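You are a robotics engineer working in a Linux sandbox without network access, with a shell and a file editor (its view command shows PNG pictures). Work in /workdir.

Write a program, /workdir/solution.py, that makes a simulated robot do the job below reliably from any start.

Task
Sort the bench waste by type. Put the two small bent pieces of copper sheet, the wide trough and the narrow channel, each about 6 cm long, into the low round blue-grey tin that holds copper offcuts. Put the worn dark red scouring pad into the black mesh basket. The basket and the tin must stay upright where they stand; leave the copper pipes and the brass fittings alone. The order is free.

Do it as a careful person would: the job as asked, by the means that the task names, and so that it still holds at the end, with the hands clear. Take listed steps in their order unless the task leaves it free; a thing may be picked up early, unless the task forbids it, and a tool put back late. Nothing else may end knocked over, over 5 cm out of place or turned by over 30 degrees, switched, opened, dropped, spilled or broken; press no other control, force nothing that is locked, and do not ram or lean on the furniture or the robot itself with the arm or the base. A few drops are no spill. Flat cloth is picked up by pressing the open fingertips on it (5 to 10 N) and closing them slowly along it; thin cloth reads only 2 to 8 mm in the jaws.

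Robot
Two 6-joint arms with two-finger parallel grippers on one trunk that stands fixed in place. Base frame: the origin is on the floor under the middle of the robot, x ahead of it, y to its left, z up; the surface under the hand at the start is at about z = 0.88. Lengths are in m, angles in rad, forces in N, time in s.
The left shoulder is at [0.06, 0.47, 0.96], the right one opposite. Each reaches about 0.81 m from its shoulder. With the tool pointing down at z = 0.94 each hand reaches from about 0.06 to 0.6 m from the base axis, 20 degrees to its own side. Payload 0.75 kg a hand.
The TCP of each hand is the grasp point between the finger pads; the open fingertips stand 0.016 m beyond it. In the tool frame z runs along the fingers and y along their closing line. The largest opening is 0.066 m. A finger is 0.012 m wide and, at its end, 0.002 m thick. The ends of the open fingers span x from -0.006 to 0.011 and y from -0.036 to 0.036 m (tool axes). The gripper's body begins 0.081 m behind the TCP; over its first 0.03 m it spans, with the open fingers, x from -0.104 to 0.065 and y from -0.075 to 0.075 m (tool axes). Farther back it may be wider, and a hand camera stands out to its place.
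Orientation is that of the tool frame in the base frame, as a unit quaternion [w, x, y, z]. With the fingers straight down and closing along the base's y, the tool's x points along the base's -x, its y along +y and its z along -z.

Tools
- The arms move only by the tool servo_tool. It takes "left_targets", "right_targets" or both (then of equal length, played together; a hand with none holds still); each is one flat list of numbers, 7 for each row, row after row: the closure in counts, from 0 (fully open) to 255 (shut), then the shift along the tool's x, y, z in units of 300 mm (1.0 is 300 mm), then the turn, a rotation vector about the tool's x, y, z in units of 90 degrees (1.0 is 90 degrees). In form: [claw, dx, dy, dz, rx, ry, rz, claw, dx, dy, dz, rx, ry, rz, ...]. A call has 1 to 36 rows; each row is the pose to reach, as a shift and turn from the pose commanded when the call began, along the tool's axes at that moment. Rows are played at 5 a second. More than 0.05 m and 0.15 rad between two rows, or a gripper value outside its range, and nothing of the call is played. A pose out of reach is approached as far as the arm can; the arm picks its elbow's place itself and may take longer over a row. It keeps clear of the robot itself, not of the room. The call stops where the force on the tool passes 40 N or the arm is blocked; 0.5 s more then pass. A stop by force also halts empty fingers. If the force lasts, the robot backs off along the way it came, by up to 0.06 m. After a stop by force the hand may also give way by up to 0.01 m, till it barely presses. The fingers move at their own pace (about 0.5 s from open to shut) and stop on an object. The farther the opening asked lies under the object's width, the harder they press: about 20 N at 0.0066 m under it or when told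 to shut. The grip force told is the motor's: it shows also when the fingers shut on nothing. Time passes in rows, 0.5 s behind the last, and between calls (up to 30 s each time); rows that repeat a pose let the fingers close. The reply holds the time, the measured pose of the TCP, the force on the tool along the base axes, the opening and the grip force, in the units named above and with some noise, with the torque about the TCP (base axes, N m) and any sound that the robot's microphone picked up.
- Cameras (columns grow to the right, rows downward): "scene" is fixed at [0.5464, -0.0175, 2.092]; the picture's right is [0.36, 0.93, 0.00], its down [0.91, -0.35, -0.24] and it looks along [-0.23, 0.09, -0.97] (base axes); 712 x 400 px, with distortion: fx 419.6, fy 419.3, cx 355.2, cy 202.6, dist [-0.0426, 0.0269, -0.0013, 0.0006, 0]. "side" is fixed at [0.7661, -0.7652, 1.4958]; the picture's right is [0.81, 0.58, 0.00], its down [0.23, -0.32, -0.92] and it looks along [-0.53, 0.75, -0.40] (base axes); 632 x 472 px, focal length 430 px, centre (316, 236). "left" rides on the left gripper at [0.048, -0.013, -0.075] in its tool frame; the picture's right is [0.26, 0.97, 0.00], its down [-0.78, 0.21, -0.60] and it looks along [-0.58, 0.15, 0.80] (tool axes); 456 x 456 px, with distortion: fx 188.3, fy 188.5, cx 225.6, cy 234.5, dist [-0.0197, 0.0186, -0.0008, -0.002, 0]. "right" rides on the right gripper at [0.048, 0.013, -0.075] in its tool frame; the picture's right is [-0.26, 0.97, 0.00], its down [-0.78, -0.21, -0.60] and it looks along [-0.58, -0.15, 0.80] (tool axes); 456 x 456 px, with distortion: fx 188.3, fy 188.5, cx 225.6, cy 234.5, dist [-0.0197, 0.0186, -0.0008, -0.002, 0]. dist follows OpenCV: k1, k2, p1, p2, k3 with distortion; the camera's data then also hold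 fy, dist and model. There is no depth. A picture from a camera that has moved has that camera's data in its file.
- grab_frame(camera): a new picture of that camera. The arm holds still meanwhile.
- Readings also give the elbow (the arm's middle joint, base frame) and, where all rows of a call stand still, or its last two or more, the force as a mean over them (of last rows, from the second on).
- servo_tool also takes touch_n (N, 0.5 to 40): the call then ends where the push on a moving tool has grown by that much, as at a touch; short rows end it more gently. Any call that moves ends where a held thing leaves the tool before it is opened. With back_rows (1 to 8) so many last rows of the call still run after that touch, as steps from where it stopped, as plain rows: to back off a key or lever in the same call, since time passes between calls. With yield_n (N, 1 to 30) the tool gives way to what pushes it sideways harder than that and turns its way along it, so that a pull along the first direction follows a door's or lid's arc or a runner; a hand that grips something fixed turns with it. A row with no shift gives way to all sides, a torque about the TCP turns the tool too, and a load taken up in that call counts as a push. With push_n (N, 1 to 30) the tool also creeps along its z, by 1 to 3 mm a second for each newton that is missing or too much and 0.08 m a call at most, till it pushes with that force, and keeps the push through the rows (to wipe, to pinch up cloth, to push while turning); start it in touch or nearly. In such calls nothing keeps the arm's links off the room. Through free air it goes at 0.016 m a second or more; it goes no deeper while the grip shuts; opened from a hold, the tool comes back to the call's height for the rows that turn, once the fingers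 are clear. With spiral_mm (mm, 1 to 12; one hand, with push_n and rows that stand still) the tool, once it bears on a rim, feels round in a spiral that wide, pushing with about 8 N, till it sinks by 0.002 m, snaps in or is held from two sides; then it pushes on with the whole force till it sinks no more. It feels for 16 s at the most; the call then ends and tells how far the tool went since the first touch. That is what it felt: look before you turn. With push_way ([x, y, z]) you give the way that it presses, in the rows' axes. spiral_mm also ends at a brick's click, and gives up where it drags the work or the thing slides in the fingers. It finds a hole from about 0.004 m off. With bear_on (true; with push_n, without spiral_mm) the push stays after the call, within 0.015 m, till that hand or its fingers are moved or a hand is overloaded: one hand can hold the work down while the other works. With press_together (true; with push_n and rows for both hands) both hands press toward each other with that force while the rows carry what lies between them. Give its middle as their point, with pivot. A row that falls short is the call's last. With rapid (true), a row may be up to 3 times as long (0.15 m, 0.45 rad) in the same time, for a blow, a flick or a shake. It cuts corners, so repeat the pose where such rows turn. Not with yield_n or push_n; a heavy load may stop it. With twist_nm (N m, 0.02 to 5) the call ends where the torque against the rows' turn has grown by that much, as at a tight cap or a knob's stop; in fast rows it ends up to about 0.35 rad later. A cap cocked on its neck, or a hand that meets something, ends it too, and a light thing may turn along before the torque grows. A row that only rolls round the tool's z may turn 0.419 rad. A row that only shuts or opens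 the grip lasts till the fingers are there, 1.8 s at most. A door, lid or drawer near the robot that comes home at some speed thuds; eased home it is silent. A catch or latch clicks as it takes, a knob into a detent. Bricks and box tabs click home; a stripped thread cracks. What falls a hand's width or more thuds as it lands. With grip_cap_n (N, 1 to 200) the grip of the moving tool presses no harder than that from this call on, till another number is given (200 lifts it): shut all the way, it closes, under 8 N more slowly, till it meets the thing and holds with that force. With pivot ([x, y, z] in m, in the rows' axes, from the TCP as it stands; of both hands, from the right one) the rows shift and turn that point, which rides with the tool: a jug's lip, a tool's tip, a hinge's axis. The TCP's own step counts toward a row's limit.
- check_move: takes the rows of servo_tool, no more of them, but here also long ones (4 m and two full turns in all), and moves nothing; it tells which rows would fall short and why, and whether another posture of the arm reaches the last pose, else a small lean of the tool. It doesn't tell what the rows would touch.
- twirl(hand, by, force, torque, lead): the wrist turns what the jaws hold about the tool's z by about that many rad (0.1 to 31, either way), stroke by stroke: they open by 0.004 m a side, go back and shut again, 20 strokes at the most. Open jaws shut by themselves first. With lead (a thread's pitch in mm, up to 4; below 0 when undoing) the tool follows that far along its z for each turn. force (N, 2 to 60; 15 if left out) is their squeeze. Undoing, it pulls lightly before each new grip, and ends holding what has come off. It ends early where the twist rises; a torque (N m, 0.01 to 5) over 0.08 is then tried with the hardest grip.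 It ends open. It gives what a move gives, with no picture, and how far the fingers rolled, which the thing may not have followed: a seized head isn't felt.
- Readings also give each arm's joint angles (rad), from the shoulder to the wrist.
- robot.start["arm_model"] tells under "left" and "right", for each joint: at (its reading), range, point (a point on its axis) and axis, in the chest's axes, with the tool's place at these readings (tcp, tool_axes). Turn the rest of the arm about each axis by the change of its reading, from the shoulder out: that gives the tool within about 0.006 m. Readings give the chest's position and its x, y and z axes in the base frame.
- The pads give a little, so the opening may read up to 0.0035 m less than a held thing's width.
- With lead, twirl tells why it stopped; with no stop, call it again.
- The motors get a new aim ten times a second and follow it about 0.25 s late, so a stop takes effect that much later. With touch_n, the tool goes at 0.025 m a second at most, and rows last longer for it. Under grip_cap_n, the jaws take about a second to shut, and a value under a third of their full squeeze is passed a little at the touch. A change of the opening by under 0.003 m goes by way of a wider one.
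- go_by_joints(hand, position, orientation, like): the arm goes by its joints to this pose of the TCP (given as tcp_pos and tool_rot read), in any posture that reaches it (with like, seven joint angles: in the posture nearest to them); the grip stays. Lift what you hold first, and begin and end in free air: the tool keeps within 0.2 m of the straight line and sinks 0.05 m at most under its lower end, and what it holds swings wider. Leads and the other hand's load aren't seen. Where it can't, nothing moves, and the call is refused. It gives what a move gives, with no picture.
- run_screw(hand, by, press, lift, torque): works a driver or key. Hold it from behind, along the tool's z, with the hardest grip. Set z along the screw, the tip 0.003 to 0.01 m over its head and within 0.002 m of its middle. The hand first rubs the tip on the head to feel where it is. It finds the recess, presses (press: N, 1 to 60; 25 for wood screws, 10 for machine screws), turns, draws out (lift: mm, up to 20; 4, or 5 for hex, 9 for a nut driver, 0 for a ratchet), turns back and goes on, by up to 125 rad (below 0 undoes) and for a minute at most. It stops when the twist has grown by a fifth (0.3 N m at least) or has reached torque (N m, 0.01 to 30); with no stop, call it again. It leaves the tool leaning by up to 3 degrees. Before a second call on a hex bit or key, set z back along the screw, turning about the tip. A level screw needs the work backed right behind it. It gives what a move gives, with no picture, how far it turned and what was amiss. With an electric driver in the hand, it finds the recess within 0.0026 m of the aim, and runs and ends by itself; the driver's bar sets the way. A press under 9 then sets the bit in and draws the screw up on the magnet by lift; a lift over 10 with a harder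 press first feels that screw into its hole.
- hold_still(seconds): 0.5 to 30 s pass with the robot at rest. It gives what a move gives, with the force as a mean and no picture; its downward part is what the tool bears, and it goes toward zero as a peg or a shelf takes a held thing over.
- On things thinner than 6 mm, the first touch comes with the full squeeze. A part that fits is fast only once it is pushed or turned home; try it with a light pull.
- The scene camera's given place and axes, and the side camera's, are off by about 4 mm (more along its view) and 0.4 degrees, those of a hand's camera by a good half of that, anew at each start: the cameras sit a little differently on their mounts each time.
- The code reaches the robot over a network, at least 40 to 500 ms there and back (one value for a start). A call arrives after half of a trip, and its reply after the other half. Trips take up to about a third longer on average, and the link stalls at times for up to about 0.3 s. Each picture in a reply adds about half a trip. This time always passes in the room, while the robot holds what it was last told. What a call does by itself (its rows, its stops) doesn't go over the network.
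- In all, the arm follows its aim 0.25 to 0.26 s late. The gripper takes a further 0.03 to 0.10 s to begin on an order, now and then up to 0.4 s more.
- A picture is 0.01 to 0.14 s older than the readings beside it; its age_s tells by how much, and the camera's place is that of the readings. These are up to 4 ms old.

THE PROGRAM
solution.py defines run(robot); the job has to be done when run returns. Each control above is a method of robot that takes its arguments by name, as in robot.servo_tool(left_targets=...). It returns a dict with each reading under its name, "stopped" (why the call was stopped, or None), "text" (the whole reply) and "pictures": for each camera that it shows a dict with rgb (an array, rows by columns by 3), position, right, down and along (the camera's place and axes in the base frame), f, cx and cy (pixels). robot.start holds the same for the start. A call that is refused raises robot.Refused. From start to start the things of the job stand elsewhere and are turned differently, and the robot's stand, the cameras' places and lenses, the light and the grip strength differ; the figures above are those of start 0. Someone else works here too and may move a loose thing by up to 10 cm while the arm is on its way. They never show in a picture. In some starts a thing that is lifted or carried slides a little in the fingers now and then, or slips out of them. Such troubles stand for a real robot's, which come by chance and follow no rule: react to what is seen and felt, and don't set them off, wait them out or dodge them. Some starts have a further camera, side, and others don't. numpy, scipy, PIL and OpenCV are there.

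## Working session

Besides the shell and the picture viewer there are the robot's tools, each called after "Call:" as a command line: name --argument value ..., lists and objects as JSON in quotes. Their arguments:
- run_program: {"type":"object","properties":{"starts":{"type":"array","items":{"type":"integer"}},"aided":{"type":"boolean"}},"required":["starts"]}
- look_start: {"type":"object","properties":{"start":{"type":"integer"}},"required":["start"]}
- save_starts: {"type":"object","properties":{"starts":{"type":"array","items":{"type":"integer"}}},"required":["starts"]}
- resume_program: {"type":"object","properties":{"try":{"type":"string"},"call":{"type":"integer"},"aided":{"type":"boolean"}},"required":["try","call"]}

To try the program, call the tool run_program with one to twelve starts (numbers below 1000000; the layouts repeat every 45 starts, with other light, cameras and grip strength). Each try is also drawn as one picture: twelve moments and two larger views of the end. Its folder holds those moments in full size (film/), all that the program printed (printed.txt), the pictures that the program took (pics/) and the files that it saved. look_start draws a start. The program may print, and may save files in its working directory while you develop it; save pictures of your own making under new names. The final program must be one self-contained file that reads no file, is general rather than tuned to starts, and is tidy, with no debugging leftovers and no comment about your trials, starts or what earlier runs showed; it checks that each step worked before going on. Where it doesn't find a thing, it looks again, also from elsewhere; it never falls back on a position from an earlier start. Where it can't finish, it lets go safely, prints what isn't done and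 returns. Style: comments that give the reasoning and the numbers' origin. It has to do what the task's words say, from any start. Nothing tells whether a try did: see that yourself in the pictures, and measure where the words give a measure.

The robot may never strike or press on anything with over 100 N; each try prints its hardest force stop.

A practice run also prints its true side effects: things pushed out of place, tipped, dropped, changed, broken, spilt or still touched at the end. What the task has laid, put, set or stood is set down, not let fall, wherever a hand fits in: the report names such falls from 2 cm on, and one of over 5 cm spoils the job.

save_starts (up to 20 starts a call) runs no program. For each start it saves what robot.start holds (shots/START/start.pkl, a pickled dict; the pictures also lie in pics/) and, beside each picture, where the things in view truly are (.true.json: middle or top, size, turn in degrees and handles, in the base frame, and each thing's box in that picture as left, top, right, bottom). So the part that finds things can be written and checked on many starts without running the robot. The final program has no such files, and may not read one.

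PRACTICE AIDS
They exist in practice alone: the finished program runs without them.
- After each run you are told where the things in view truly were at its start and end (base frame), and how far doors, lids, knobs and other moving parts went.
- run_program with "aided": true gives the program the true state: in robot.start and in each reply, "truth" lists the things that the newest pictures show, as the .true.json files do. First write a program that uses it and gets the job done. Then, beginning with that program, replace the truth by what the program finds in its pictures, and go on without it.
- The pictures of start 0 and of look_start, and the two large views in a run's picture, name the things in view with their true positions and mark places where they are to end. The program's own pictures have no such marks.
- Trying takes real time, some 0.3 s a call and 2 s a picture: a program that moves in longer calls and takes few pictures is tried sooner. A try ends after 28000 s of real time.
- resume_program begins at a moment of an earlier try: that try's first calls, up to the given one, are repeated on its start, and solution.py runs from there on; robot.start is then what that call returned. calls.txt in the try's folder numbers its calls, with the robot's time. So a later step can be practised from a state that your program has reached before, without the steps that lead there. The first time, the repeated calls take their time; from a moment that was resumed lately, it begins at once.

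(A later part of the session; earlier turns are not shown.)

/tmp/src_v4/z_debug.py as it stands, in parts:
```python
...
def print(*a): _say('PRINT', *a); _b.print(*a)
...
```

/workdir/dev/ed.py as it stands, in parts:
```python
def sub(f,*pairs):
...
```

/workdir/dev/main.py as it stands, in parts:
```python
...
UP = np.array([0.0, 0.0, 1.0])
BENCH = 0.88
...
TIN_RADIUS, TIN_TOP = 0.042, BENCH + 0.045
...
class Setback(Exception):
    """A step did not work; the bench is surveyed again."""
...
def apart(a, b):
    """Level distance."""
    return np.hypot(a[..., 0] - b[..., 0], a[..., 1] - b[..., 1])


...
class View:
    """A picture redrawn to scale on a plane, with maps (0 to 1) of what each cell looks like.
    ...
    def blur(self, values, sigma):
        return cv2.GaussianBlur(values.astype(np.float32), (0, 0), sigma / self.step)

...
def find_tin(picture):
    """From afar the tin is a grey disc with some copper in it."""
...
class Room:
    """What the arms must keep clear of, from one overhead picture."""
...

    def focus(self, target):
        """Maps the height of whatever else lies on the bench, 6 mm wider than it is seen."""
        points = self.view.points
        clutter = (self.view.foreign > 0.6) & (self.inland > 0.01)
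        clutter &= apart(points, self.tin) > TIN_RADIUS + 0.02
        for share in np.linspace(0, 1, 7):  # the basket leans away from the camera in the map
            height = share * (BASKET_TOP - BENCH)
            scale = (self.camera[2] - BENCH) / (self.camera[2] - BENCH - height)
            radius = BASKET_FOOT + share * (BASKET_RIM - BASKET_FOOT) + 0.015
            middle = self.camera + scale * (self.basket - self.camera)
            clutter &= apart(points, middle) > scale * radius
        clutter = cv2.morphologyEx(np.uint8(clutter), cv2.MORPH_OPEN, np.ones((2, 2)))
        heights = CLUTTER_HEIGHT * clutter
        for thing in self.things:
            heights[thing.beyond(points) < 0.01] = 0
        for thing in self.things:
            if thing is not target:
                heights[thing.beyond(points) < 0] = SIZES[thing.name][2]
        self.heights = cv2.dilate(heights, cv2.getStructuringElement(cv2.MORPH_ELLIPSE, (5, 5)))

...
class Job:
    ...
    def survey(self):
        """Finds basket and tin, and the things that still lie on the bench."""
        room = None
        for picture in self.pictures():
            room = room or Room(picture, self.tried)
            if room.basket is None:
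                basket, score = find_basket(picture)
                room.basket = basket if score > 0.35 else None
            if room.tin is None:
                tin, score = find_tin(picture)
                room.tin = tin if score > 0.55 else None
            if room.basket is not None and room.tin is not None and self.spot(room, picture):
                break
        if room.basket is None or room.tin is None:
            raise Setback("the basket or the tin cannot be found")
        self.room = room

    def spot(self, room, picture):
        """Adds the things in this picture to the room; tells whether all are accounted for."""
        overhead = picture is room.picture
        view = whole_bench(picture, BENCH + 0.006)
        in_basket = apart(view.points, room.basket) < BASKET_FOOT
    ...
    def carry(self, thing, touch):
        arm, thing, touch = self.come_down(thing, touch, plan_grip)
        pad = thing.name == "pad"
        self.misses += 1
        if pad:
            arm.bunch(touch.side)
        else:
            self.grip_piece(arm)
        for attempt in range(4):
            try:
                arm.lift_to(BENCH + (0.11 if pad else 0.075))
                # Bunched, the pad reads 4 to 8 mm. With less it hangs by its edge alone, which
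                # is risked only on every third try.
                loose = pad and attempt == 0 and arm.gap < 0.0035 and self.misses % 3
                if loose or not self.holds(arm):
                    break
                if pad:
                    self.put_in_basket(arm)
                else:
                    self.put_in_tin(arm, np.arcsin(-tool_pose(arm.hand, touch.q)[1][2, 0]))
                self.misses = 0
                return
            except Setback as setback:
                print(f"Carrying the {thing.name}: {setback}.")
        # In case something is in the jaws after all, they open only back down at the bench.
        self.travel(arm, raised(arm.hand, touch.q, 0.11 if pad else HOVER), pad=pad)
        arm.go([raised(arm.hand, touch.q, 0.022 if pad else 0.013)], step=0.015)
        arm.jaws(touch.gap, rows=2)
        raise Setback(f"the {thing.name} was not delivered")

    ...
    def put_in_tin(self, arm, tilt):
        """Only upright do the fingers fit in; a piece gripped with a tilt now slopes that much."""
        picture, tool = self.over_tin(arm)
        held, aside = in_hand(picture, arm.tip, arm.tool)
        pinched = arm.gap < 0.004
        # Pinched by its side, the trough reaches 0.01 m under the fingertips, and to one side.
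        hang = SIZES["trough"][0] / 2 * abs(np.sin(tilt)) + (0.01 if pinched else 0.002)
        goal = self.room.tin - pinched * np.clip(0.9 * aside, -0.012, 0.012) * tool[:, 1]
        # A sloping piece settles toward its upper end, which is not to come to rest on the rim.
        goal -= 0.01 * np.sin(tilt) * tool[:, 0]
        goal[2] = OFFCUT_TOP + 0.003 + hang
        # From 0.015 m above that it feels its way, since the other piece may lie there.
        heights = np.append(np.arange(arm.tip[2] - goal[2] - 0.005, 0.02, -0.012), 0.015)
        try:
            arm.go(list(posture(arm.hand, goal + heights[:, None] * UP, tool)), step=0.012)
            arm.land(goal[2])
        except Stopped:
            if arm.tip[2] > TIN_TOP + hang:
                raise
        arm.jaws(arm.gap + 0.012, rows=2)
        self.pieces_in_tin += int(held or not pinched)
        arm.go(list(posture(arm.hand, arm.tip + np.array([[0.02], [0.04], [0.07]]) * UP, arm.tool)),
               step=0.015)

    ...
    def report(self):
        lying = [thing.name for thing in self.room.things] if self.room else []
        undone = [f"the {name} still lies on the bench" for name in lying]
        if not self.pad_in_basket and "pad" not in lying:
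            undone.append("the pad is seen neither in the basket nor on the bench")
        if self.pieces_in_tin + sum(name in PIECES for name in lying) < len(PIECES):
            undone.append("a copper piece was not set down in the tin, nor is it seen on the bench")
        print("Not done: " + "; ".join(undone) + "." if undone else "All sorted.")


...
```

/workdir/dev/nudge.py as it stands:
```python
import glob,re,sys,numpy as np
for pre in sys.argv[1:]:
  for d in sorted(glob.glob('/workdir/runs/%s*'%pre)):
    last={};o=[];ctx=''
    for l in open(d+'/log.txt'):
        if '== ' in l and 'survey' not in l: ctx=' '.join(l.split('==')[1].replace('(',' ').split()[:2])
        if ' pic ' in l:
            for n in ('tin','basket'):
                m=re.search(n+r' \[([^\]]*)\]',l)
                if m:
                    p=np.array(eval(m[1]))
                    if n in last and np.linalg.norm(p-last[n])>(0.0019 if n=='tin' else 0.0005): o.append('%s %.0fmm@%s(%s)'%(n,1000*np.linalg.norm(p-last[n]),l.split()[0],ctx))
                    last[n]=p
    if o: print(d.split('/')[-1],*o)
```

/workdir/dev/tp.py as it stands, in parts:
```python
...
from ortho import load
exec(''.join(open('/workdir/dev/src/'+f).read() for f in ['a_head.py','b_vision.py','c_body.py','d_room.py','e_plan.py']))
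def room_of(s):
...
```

View /workdir/runs/038_start108/film.png

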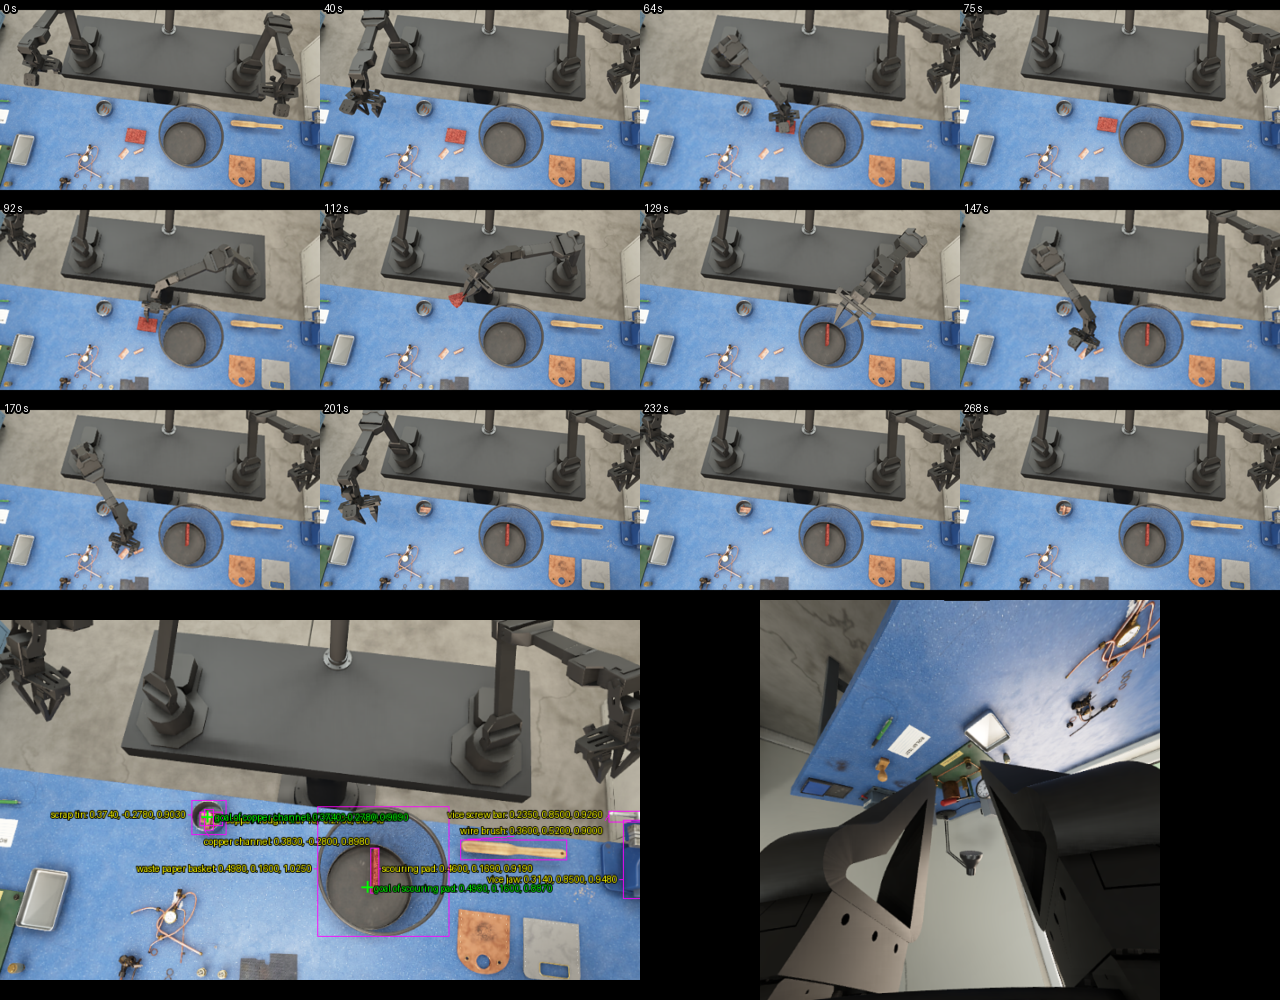

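```bash
cd /workdir; python3 dev/pg.py 038; python3 dev/nudge.py 038
```

```text
038_s103 tilt 45 hd -29 d 0.552 pad 0.4772 -0.0977 73 land 20 end 19 g 0.0082 12.2 0.0081 ok 
038_s105 tilt 38 hd -68 d 0.489 pad 0.2930 -0.1245 100 land 19 end 20 g 0.007 15.9 0.0069 ok 
038_s107 tilt 38 hd -63 d 0.547 pad 0.3712 -0.1507 117 land 16 end 17 g 0.0078 17.4 0.0054 ok 
038_s108 tilt 45 hd 0 d 0.513 pad 0.4250 -0.0300 90 land 12 end 12 g 0.0072 16.1 0.0071 ok 
038_s109 tilt 30 hd -53 d 0.553 pad 0.4275 -0.0870 25 land 15 end 15 g 0.0063 17.5 0.0062 ok 
038_s113 tilt 45 hd -28 d 0.461 pad 0.4149 -0.0084 152 land 13 end 15 g 0.0061 25.4 0.0059 ok 
038_s118 tilt 45 hd -17 d 0.350 pad 0.2672 0.0561 73 land 15 end 17 g 0.0077 13.7 0.005 ok 
038_s120 tilt 38 hd -47 d 0.555 pad 0.3696 -0.1372 31 land 13 end 11 g 0.0073 13.1 0.0075 ok 
038_s121 tilt 38 hd -32 d 0.531 pad 0.3427 -0.1251 58 land 10 end 8 g 0.0062 17.4 0.0059 ok 
038_s122 tilt 45 hd -39 d 0.539 pad 0.3835 -0.1240 141 land 20 end 20 g 0.0074 17.3 0.0074 ok 
038_s123 tilt 30 hd 29 d 0.532 pad 0.3343 0.0069 131 land 16 end 15 g 0.0065 15.4 0.0065 ok 
/038_s92 tilt 45 hd -45 d 0.419 pad 0.3036 -0.0380 135 land 13 end 14 g 0.0066 17.9 0.0062 ok 
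038_start107 tin 3mm@213.1(put_in_tin)
```

```bash
cd /workdir; cat dev/nudge.py; cat dev/src/z_debug.py | head -90; ls runs | sed 's/_.*//' | uniq -c | tail -25
```

```text
import glob,re,sys,numpy as np
for pre in sys.argv[1:]:
  for d in sorted(glob.glob('/workdir/runs/%s*'%pre)):
    last={};o=[];ctx=''
    for l in open(d+'/log.txt'):
        if '== ' in l and 'survey' not in l: ctx=' '.join(l.split('==')[1].replace('(',' ').split()[:2])
        if ' pic ' in l:
            for n in ('tin','basket'):
                m=re.search(n+r' \[([^\]]*)\]',l)
                if m:
                    p=np.array(eval(m[1]))
                    if n in last and np.linalg.norm(p-last[n])>(0.0019 if n=='tin' else 0.0005): o.append('%s %.0fmm@%s(%s)'%(n,1000*np.linalg.norm(p-last[n]),l.split()[0],ctx))
                    last[n]=p
    if o: print(d.split('/')[-1],*o)


# ---- DEV ONLY
import time as _time, builtins as _b, functools as _ft, traceback as _tb
_log = open('log.txt', 'w')
_T = {'t': 0, 'n': 0, 'truth': {}}
def _say(*a): _b.print('%5.1f' % _T['t'], *a, file=_log, flush=True)
def print(*a): _say('PRINT', *a); _b.print(*a)
np.set_printoptions(precision=3, suppress=True, linewidth=200)
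def _short(x):
    if isinstance(x, Thing): return '%s(%.4f %.4f a%.0f s%.2f)' % (x.name, x.centre[0], x.centre[1], np.degrees(x.angle), x.score)
    if isinstance(x, Touch):
        if x.q is None or np.isnan(x.q).any() or np.isinf(x.cost): return 'Touch(none)'
        e, w, t, f, R = links(x.hand, x.q)
        return 'Touch(%s c%.2f tilt%.0f hd%.0f d%.3f gap%.3f q%s%s)' % (x.hand, x.cost, np.degrees(np.arccos(-R[2, 2])), np.degrees(np.arctan2(R[1,1],R[0,1]))-90, np.linalg.norm(w - SHOULDERS[x.hand]), x.gap, x.q.round(2), '' if x.way is None else ' by %s' % (tool_pose(x.hand, x.way[-1])[0] - t)[:2])
    if isinstance(x, (list, tuple)): return '[' + ', '.join(_short(i) for i in x) + ']'
    if isinstance(x, np.ndarray): return str(x.round(4)) if x.size <= 6 else 'arr%s' % (x.shape,)
    if isinstance(x, (float, np.floating)): return '%.3f' % x
    return str(x)[:40]
def _wrap(f, name):
    @_ft.wraps(f)
    def g(*a, **k):
        t = _time.process_time(); r = f(*a, **k); t = _time.process_time() - t
        _say('  ' + name, _short(r), '%.1fs' % t if t > 1 else ''); return r
    return g
for _n in ['find_basket', 'find_tin', 'near_corner', 'in_hand', 'tin_below', 'plan_grip', 'plan_slide', 'plan_descent']:
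    globals()[_n] = _wrap(globals()[_n], _n)
View.pads = _wrap(View.pads, 'pads'); View.pieces = _wrap(View.pieces, 'pieces')
_pr = plan_route
def plan_route(*a):
    r = _pr(*a)
    if len(r) > 1: _say('  route', _short(r))
    return r
def _enter(cls, n):
    f = getattr(cls, n)
    def g(*a, **k): _say('==', n, *[_short(x) for x in a[1:] if isinstance(x, (Thing, Touch))]); return f(*a, **k)
    setattr(cls, n, g)
for _n in ['survey', 'slide', 'carry', 'put_in_tin', 'put_in_basket']: _enter(Job, _n)
_follow = Arm.follow
def _f(s, knots, **k):
    _T['quiet'] = True
    try: _follow(s, knots, **k)
    finally:
        _T['quiet'] = False
        p, R = tool_pose(s.hand, np.array(knots[-1])); o = _T['o']
        _say(s.hand[0], 'go', s.tip, 'err', ((s.tip - p - R @ TIP) * 1000).round(), 'dq', ((s.q - knots[-1]) * 1000).round(), 'F', np.round(o[s.hand + '_ft_force']), 'g', s.gap, 'press' if k.get('press') else '')
Arm.follow = _f
_land = Arm.land
def _l(s, low):
    _T['quiet'] = True; _T['zs'] = [round(s.tip[2] * 1000, 1)]
    try: _land(s, low)
    finally: _T['quiet'] = False; _say(s.hand[0], 'land', s.tip, 'low %.3f' % low, *_T['zs'], 'F', np.round(_T['o'][s.hand + '_ft_force']))
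Arm.land = _l
_eu = Arm.ease_up
def _e(s, h):
    _T['quiet'] = True; _T['zs'] = [round(s.tip[2] * 1000, 1)]
    try: _eu(s, h)
    finally: _T['quiet'] = False; _say(s.hand[0], 'ease', *_T['zs'])
Arm.ease_up = _e
class _Spy:
    def __init__(s, r): s.r = r; s.start = r.start; s.Refused = r.Refused
    def hold_still(s, **k):
        o = s.r.hold_still(**k); _T['t'] = o['time_s']; _T['n'] += 1; return o
    def grab_frame(s, camera):
        o = s.r.grab_frame(camera=camera); _T['n'] += 1
        tr = ['%s %s' % (t['name'].split()[-1], t['centre']) for t in o.get('truth', []) if t['name'].split()[-1] in ('trough', 'channel', 'pad', 'tin', 'basket')]
        _say('  pic', camera, 'call', _T['n'], *tr); return o
    def servo_tool(s, **k):
        try: o = s.r.servo_tool(**k)
        except s.Refused as e: _say('REFUSED', e); raise
        _T['t'] = o['time_s']; _T['o'] = o; _T['n'] += 1; h = 'left' if 'left_targets' in k else 'right'
        tip = np.array(o[h + '_tcp_pos']) + Rotation.from_quat(np.roll(o[h + '_tool_rot'], -1)).as_matrix() @ TIP
        _T.setdefault('zs', []).append(round(tip[2] * 1000, 1))
        if not _T.get('quiet'): _say(h[0], 'jaws', tip, 'F', np.round(o[h + '_ft_force']), 'g', o[h + '_finger_gap'], o[h + '_grip_force'])
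        if o['stopped']: _say('STOP call', _T['n'], o['stopped'])
        for l in o['text'].split('\n'):
            if 'reach' in l or 'sound' in l or 'hear' in l: _say('TEXT', l[:200])
        return o
_run = run
def run(robot):
    t = _time.time()
    try: _run(_Spy(robot))
    except Exception: _say(_tb.format_exc()); raise
    _say('real %.0f cpu %.0f' % (_time.time() - t, _time.process_time()))
      1 014
      1 015
      1 016
      6 017
      6 018
      1 019
      1 020
      1 021
      1 022
      6 023
      6 024
      1 025
      1 026
      1 027
      2 028
      8 029
      7 030
     10 031
      1 032
     12 033
     12 034
      2 035
      1 036
      1 037
     12 038
```

```bash
cd /workdir; for r in 022 023 024 025 026 027 028 029 030 031 033 034; do python3 dev/nudge.py $r 2>/dev/null | cut -c1-200; done; tail -3 runs/038_start108/log.txt | cut -c1-400
```

```text
022_start5 basket 84mm@200.4() basket 2mm@205.1()
023_start8 tin 2mm@225.0(put_in_tin)
024_start17 basket 41mm@145.8(carry pad) basket 91mm@148.1(carry pad) basket 55mm@150.1(carry pad) basket 72mm@152.1(carry pad) basket 47mm@154.1(carry pad) basket 40mm@156.1(carry pad) basket 39mm@16
024_start21 tin 2mm@185.3(put_in_tin)
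029_start12 tin 4mm@228.3(put_in_tin)
029_start23 basket 1mm@43.0(put_in_basket)
030_start29 basket 60mm@13.0(carry pad)
030_start31 tin 3mm@149.5(put_in_tin)
031_start47 basket 83mm@11.1(carry pad)
033_start62 tin 2mm@265.0(put_in_tin)
034_start68 basket 1mm@49.9(carry pad) basket 3mm@101.8(carry pad) basket 1mm@158.0(put_in_basket) tin 6mm@306.6(put_in_tin)
267.7   pads [] 
267.7 PRINT All sorted.
267.7 real 457 cpu 63
```

```bash
cd /workdir; cat > dev/fin.py <<'E'
import glob,re,sys,numpy as np
rows=[]
for pre in sys.argv[1:]:
  for d in sorted(glob.glob('/workdir/runs/%s*'%pre)):
    last={}
    for l in open(d+'/log.txt'):
        if ' pic ' in l:
            for n in ('tin','trough','channel','pad','basket'):
                m=re.search(n+r' \[([^\]]*)\]',l)
                if m: last[n]=np.array(eval(m[1]))
    if 'tin' not in last: continue
    for n in ('trough','channel'):
        if n in last: rows.append((np.hypot(*(last[n]-last['tin'])[:2]),last[n][2],n,d.split('/')[-1]))
rows.sort(key=lambda r:-r[0])
print(len(rows))
for r in rows[:12]: print('%.4f %.4f %s %s'%r)
rows.sort(key=lambda r:-r[1]); print()
for r in rows[:8]: print('%.4f %.4f %s %s'%r)
E
python3 dev/fin.py 029 030 031 033 034 038; grep -h "pic scene" runs/038_start108/log.txt | tail -1 | cut -c1-300; ls runs/038_start108/pics | tail -12
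```

```text
122
0.3803 0.8840 trough 031_start47
0.0211 0.8950 channel 029_start11
0.0206 0.8930 channel 033_start52
0.0201 0.8940 channel 030_start31
0.0200 0.8940 channel 034_start70
0.0197 0.9160 channel 033_start56
0.0196 0.8950 channel 029_start25
0.0192 0.8910 channel 034_start68
0.0171 0.8910 channel 031_start50
0.0170 0.8910 channel 030_start30
0.0166 0.9160 trough 030_start26
0.0150 0.9000 channel 033_start64

0.0197 0.9160 channel 033_start56
0.0166 0.9160 trough 030_start26
0.0073 0.9030 channel 034_start66
0.0054 0.9030 channel 038_start103
0.0036 0.9030 channel 033_start62
0.0022 0.9030 channel 034_start76
0.0104 0.9020 channel 029_start24
0.0112 0.9010 channel 031_start71
267.7   pic scene call 142 trough [0.371, -0.276, 0.894] tin [0.374, -0.278, 0.903] channel [0.383, -0.28, 0.898] pad [0.46, 0.169, 0.919] basket [0.498, 0.16, 1.025]
116_right.json
116_right.png
132_scene.json
132_scene.png
134_right.json
134_right.png
136_right.json
136_right.png
148_right.json
148_right.png
160_scene.json
160_scene.png
```

```bash
cd /workdir; cat > dev/tinchg.py <<'E'
import glob,re,sys,json,numpy as np,cv2
sys.path.insert(0,'/workdir/dev')
from main import *
from PIL import Image
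def load(p):
    j=json.load(open(p[:-4]+'.json')); j['rgb']=np.array(Image.open(p).convert('RGB')); return j
def crop(pic,tin):
    v=View(pic,tin+(TIN_TOP-BENCH)*UP,0.12,0.0025)
    return v
rows=[]
for pre in sys.argv[1:]:
  for d in sorted(glob.glob('/workdir/runs/%s*'%pre)):
    pics=sorted(p for p in glob.glob(d+'/pics/*_scene.png') if not p.split('/')[-1].startswith('000'))
    k=-1; surveys=[]; want=False; last={}
    for l in open(d+'/log.txt'):
        if '== survey' in l: want=True
        if ' pic ' in l:
            for n in ('tin','trough','channel'):
                m=re.search(n+r' \[([^\]]*)\]',l)
                if m: last[n]=np.array(eval(m[1]))
        if ' pic scene' in l:
            k+=1
            if want and 'tin' in last:
                surveys.append((pics[k],sum(np.hypot(*(last[n]-last['tin'])[:2])<0.04 for n in ('trough','channel') if n in last)))
            want=False
    prev=None
    for p,n in surveys:
        pic=load(p); tin,_=find_tin(pic)
        if prev:
            a=crop(prev[0],prev[2]); b=crop(pic,prev[2])
            inside=apart(a.points,prev[2])<TIN_RADIUS-0.004
            dl=np.log(b.light+8)-np.log(a.light+8)
            dl-=np.median(dl)
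            dl=a.blur(dl,0.002)
            rows.append((n-prev[1],n,((abs(dl)>0.2)*inside).sum()*6.25,((dl>0.2)*inside).sum()*6.25,((b.copper-a.copper)*inside).sum()*6.25,p))
        prev=(pic,n,tin)
import pickle; pickle.dump(rows,open('/tmp/tinchg.pkl','wb'))
for dn,n in ((0,0),(0,1),(0,2),(1,1),(1,2)):
    r=np.array([x[2:5] for x in rows if x[0]==dn and x[1]==n])
    if len(r): print(dn,n,len(r),*[np.percentile(r[:,i],[0,5,50,95,100]).round() for i in range(3)])
E
time python3 dev/tinchg.py 029 030 031 033 034 038
```

```text
0 0 118 [0. 0. 0. 0. 0.] [0. 0. 0. 0. 0.] [-22.  -9.   0.  10.  13.]
0 1 56 [0. 0. 0. 0. 0.] [0. 0. 0. 0. 0.] [-14. -10.  -1.   9.  15.]
1 1 61 [ 219.  350. 1006. 1925. 2431.] [   6.   31.  688. 1375. 1675.] [ 379.  566.  990. 1296. 1383.]
1 2 60 [ 212.  275.  838. 1596. 1662.] [   0.    0.  172.  693. 1444.] [-407. -287.   93.  693.  777.]
real	0m55.622s
user	0m50.240s
sys	0m5.841s
```

```bash
cd /workdir; for d in runs/029* runs/030* runs/031* runs/033* runs/034* runs/038*; do awk -v d=$d '/== put_in_tin/{f=1} /== survey/{f=0} f&&/ go /{g=$NF; if(g=="") g=$(NF-1)} f&&/in_hand/{print d, $1, $3, $4, "gap", g}' $d/log.txt; done > /tmp/ih.txt; grep -c True /tmp/ih.txt; grep False /tmp/ih.txt; awk '$NF<0.004' /tmp/ih.txt | wc -l; grep -n "pieces_in_tin" dev/src/*.py
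```

```text
125
runs/029_start23 101.1 [False, -0.016] gap 0.0002
runs/029_start24 255.0 [False, 0.000] gap 0.0
runs/033_start55 136.3 [False, 0.000] gap 0.0
runs/033_start56 155.4 [False, 0.000] gap 0.0002
runs/034_start68 216.8 [False, 0.000] gap 0.0
runs/034_start75 239.1 [False, 0.000] gap 0.0
runs/034_start76 103.3 [False, -0.000] gap 0.0
runs/038_start123 207.5 [False, -0.019] gap 0.0
runs/038_start92 220.2 [False, 0.000] gap 0.0003
72
dev/src/g_job.py:13:        self.pieces_in_tin = 0
dev/src/g_job.py:103:                                      (PIECES, pieces, 2 - self.pieces_in_tin)):
dev/src/g_job.py:284:        self.pieces_in_tin += int(held or not pinched)
dev/src/g_job.py:336:        if self.pieces_in_tin + sum(name in PIECES for name in lying) < len(PIECES):
```

```bash
cd /workdir/dev; cp -r src /tmp/src_v5; PYTHONPATH=. python3 - <<'E'
from ed import sub
sub('d_room.py','''    def focus(self, target):
''','''    def tin_differs(self, earlier):
        """Whether something has come into the tin since that earlier survey.

        A piece changes the brightness of 2 cm2 or more by a fifth, which the grain never does.
        """
        change = self.view.blur(np.log((self.view.light + 8) / (earlier.view.light + 8)), 0.002)
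        inside = change[apart(self.view.points, self.tin) < TIN_RADIUS] - np.median(change)
        return (abs(inside) > 0.2).sum() * self.view.step ** 2 > 0.0001

    def focus(self, target):
''')
sub('g_job.py','''        self.pieces_in_tin = 0
''','''        self.pieces_in_tin = 0
        self.piece_lifted = False  # since the last survey
''',
'''            if room.basket is not None and room.tin is not None and self.spot(room, picture):
                break
''','''            if room.basket is None or room.tin is None:
                continue
            if self.piece_lifted and room.tin_differs(self.room):
                self.pieces_in_tin += 1
            self.piece_lifted = False
            if self.spot(room, picture):
                break
''',
'''                else:
                    self.put_in_tin(arm, np''','''                else:
                    self.piece_lifted = True
                    self.put_in_tin(arm, np''',
'''        pinched = arm.gap < 0.004
''','''        pinched = arm.gap < 0.004
        if pinched and not held:
            raise Setback("it has slipped out")
''',
'''        self.pieces_in_tin += int(held or not pinched)
''','',
'''a copper piece was not set down in the tin, nor is it seen on the bench''','''a copper piece is seen neither in the tin nor on the bench''')
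E
sed -i "s/^View.pads = _wrap/Room.tin_differs = _wrap(Room.tin_differs, 'tin_differs'); View.pads = _wrap/" src/z_debug.py
sh build.sh; sed -n '/^class Job/,/def picture/p' main.py; awk 'length>100' main.py
cat > tinchg2.py <<'E'
import glob,re,sys,json,numpy as np,cv2
sys.path.insert(0,'/workdir/dev')
from main import *
from PIL import Image
def load(p):
    j=json.load(open(p[:-4]+'.json')); j['rgb']=np.array(Image.open(p).convert('RGB')); return j
rows=[]
for pre in sys.argv[1:]:
  for d in sorted(glob.glob('/workdir/runs/%s*'%pre)):
    pics=sorted(p for p in glob.glob(d+'/pics/*_scene.png') if not p.split('/')[-1].startswith('000'))
    k=-1; surveys=[]; want=False; last={}
    for l in open(d+'/log.txt'):
        if '== survey' in l: want=True
        if ' pic ' in l:
            for n in ('tin','trough','channel'):
                m=re.search(n+r' \[([^\]]*)\]',l)
                if m: last[n]=np.array(eval(m[1]))
        if ' pic scene' in l:
            k+=1
            if want and 'tin' in last:
                surveys.append((pics[k],sum(np.hypot(*(last[n]-last['tin'])[:2])<0.04 for n in ('trough','channel') if n in last)))
            want=False
    prev=None
    for p,n in surveys:
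        pic=load(p); self=Room(pic,[]); self.tin,_=find_tin(pic)
        if prev:
            earlier=prev[0]
            change = self.view.blur(np.log((self.view.light + 8) / (earlier.view.light + 8)), 0.002)
            inside = change[apart(self.view.points, self.tin) < TIN_RADIUS] - np.median(change)
            rows.append((n-prev[1],n,(abs(inside)>0.2).sum()*6.25,abs(inside).max(),self.tin_differs(earlier),p))
        prev=(self,n)
for dn,n in ((0,0),(0,1),(0,2),(1,1),(1,2)):
    r=np.array([x[2:5] for x in rows if x[0]==dn and x[1]==n],float)
    if len(r): print(dn,n,len(r),*[np.percentile(r[:,i],[0,5,50,95,100]).round(2) for i in range(3)])
E
python3 tinchg2.py 023 024 029 030 031 033 034 038
```

```text
1253 ../main.py
class Job:
    def __init__(self, robot):
        self.robot = robot
        self.arms = {hand: Arm(robot, hand) for hand in SHOULDERS}
        self.room = None
        self.pieces_in_tin = 0
        self.piece_lifted = False  # since the last survey
        self.pad_in_basket = False
        self.other_copper = 0.0  # overhead map of pipes and the like, once the pieces are known
        self.ruled_out = []      # places where a closer look found nothing of the job
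        self.tried = []          # postures in which a hand has come down
        self.misses = 0          # grips since a thing was last delivered
        self.turns = dict.fromkeys(SIZES, 0)

    def picture(self, camera):
0 0 158 [0. 0. 0. 0. 0.] [0.01 0.02 0.02 0.04 0.07] [0. 0. 0. 0. 0.]
0 1 67 [0. 0. 0. 0. 0.] [0.01 0.02 0.02 0.04 0.12] [0. 0. 0. 0. 0.]
1 1 72 [  25.    370.   1040.62 1895.31 2393.75] [0.23 0.38 0.57 0.8  1.05] [0. 1. 1. 1. 1.]
1 2 70 [ 218.75  331.25  956.25 1737.5  1943.75] [0.35 0.4  0.62 1.04 1.31] [1. 1. 1. 1. 1.]
```

```bash
cd /workdir/dev; sed -i 's/(abs(inside)>0.2).sum()\*6.25/(abs(inside)>0.1).sum()*6.25/' tinchg2.py; echo "for r in sorted([x for x in rows if x[0]==1],key=lambda x:x[2])[:3]+sorted([x for x in rows if x[0]==0],key=lambda x:-x[3])[:2]: print(r)" >> tinchg2.py; python3 tinchg2.py 017 018 023 024 029 030 031 033 034 038
```

```text
0 0 189 [0. 0. 0. 0. 0.] [0.01 0.02 0.02 0.04 0.07] [0. 0. 0. 0. 0.]
0 1 99 [ 0.    0.    0.    0.   31.25] [0.01 0.02 0.02 0.04 0.12] [0. 0. 0. 0. 0.]
1 1 84 [ 600.    988.12 2040.62 2746.87 3731.25] [0.23 0.37 0.57 0.79 1.05] [0. 1. 1. 1. 1.]
1 2 80 [ 862.5  1036.56 1778.12 2690.   3175.  ] [0.35 0.4  0.62 1.03 1.31] [1. 1. 1. 1. 1.]
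(np.int64(1), np.int64(1), np.float64(600.0), np.float32(0.22709346), np.False_, '/workdir/runs/023_start10/pics/069_scene.png')
(np.int64(1), np.int64(1), np.float64(693.75), np.float32(0.3815643), np.True_, '/workdir/runs/024_start17/pics/224_scene.png')
(np.int64(1), np.int64(1), np.float64(837.5), np.float32(0.59086996), np.True_, '/workdir/runs/017_start5/pics/086_scene.png')
(np.int64(0), np.int64(1), np.float64(31.25), np.float32(0.12253978), np.False_, '/workdir/runs/029_start24/pics/184_scene.png')
(np.int64(0), np.int64(1), np.float64(0.0), np.float32(0.08864438), np.False_, '/workdir/runs/024_start14/pics/141_scene.png')
```

```bash
cd /workdir/dev; PYTHONPATH=. python3 - <<'E'
from ed import sub
sub('d_room.py','''A piece changes the brightness of 2 cm2 or more by a fifth, which the grain never does.''','''A piece changes the brightness of 6 cm2 or more by a tenth; the grain stays under that.''',
'''(abs(inside) > 0.2).sum() * self.view.step ** 2 > 0.0001''','''(abs(inside) > 0.1).sum() * self.view.step ** 2 > 0.0002''')
E
sh build.sh; awk 'length>100' main.py; python3 -m pyflakes main.py 2>/dev/null
```

```text
1253 ../main.py
```

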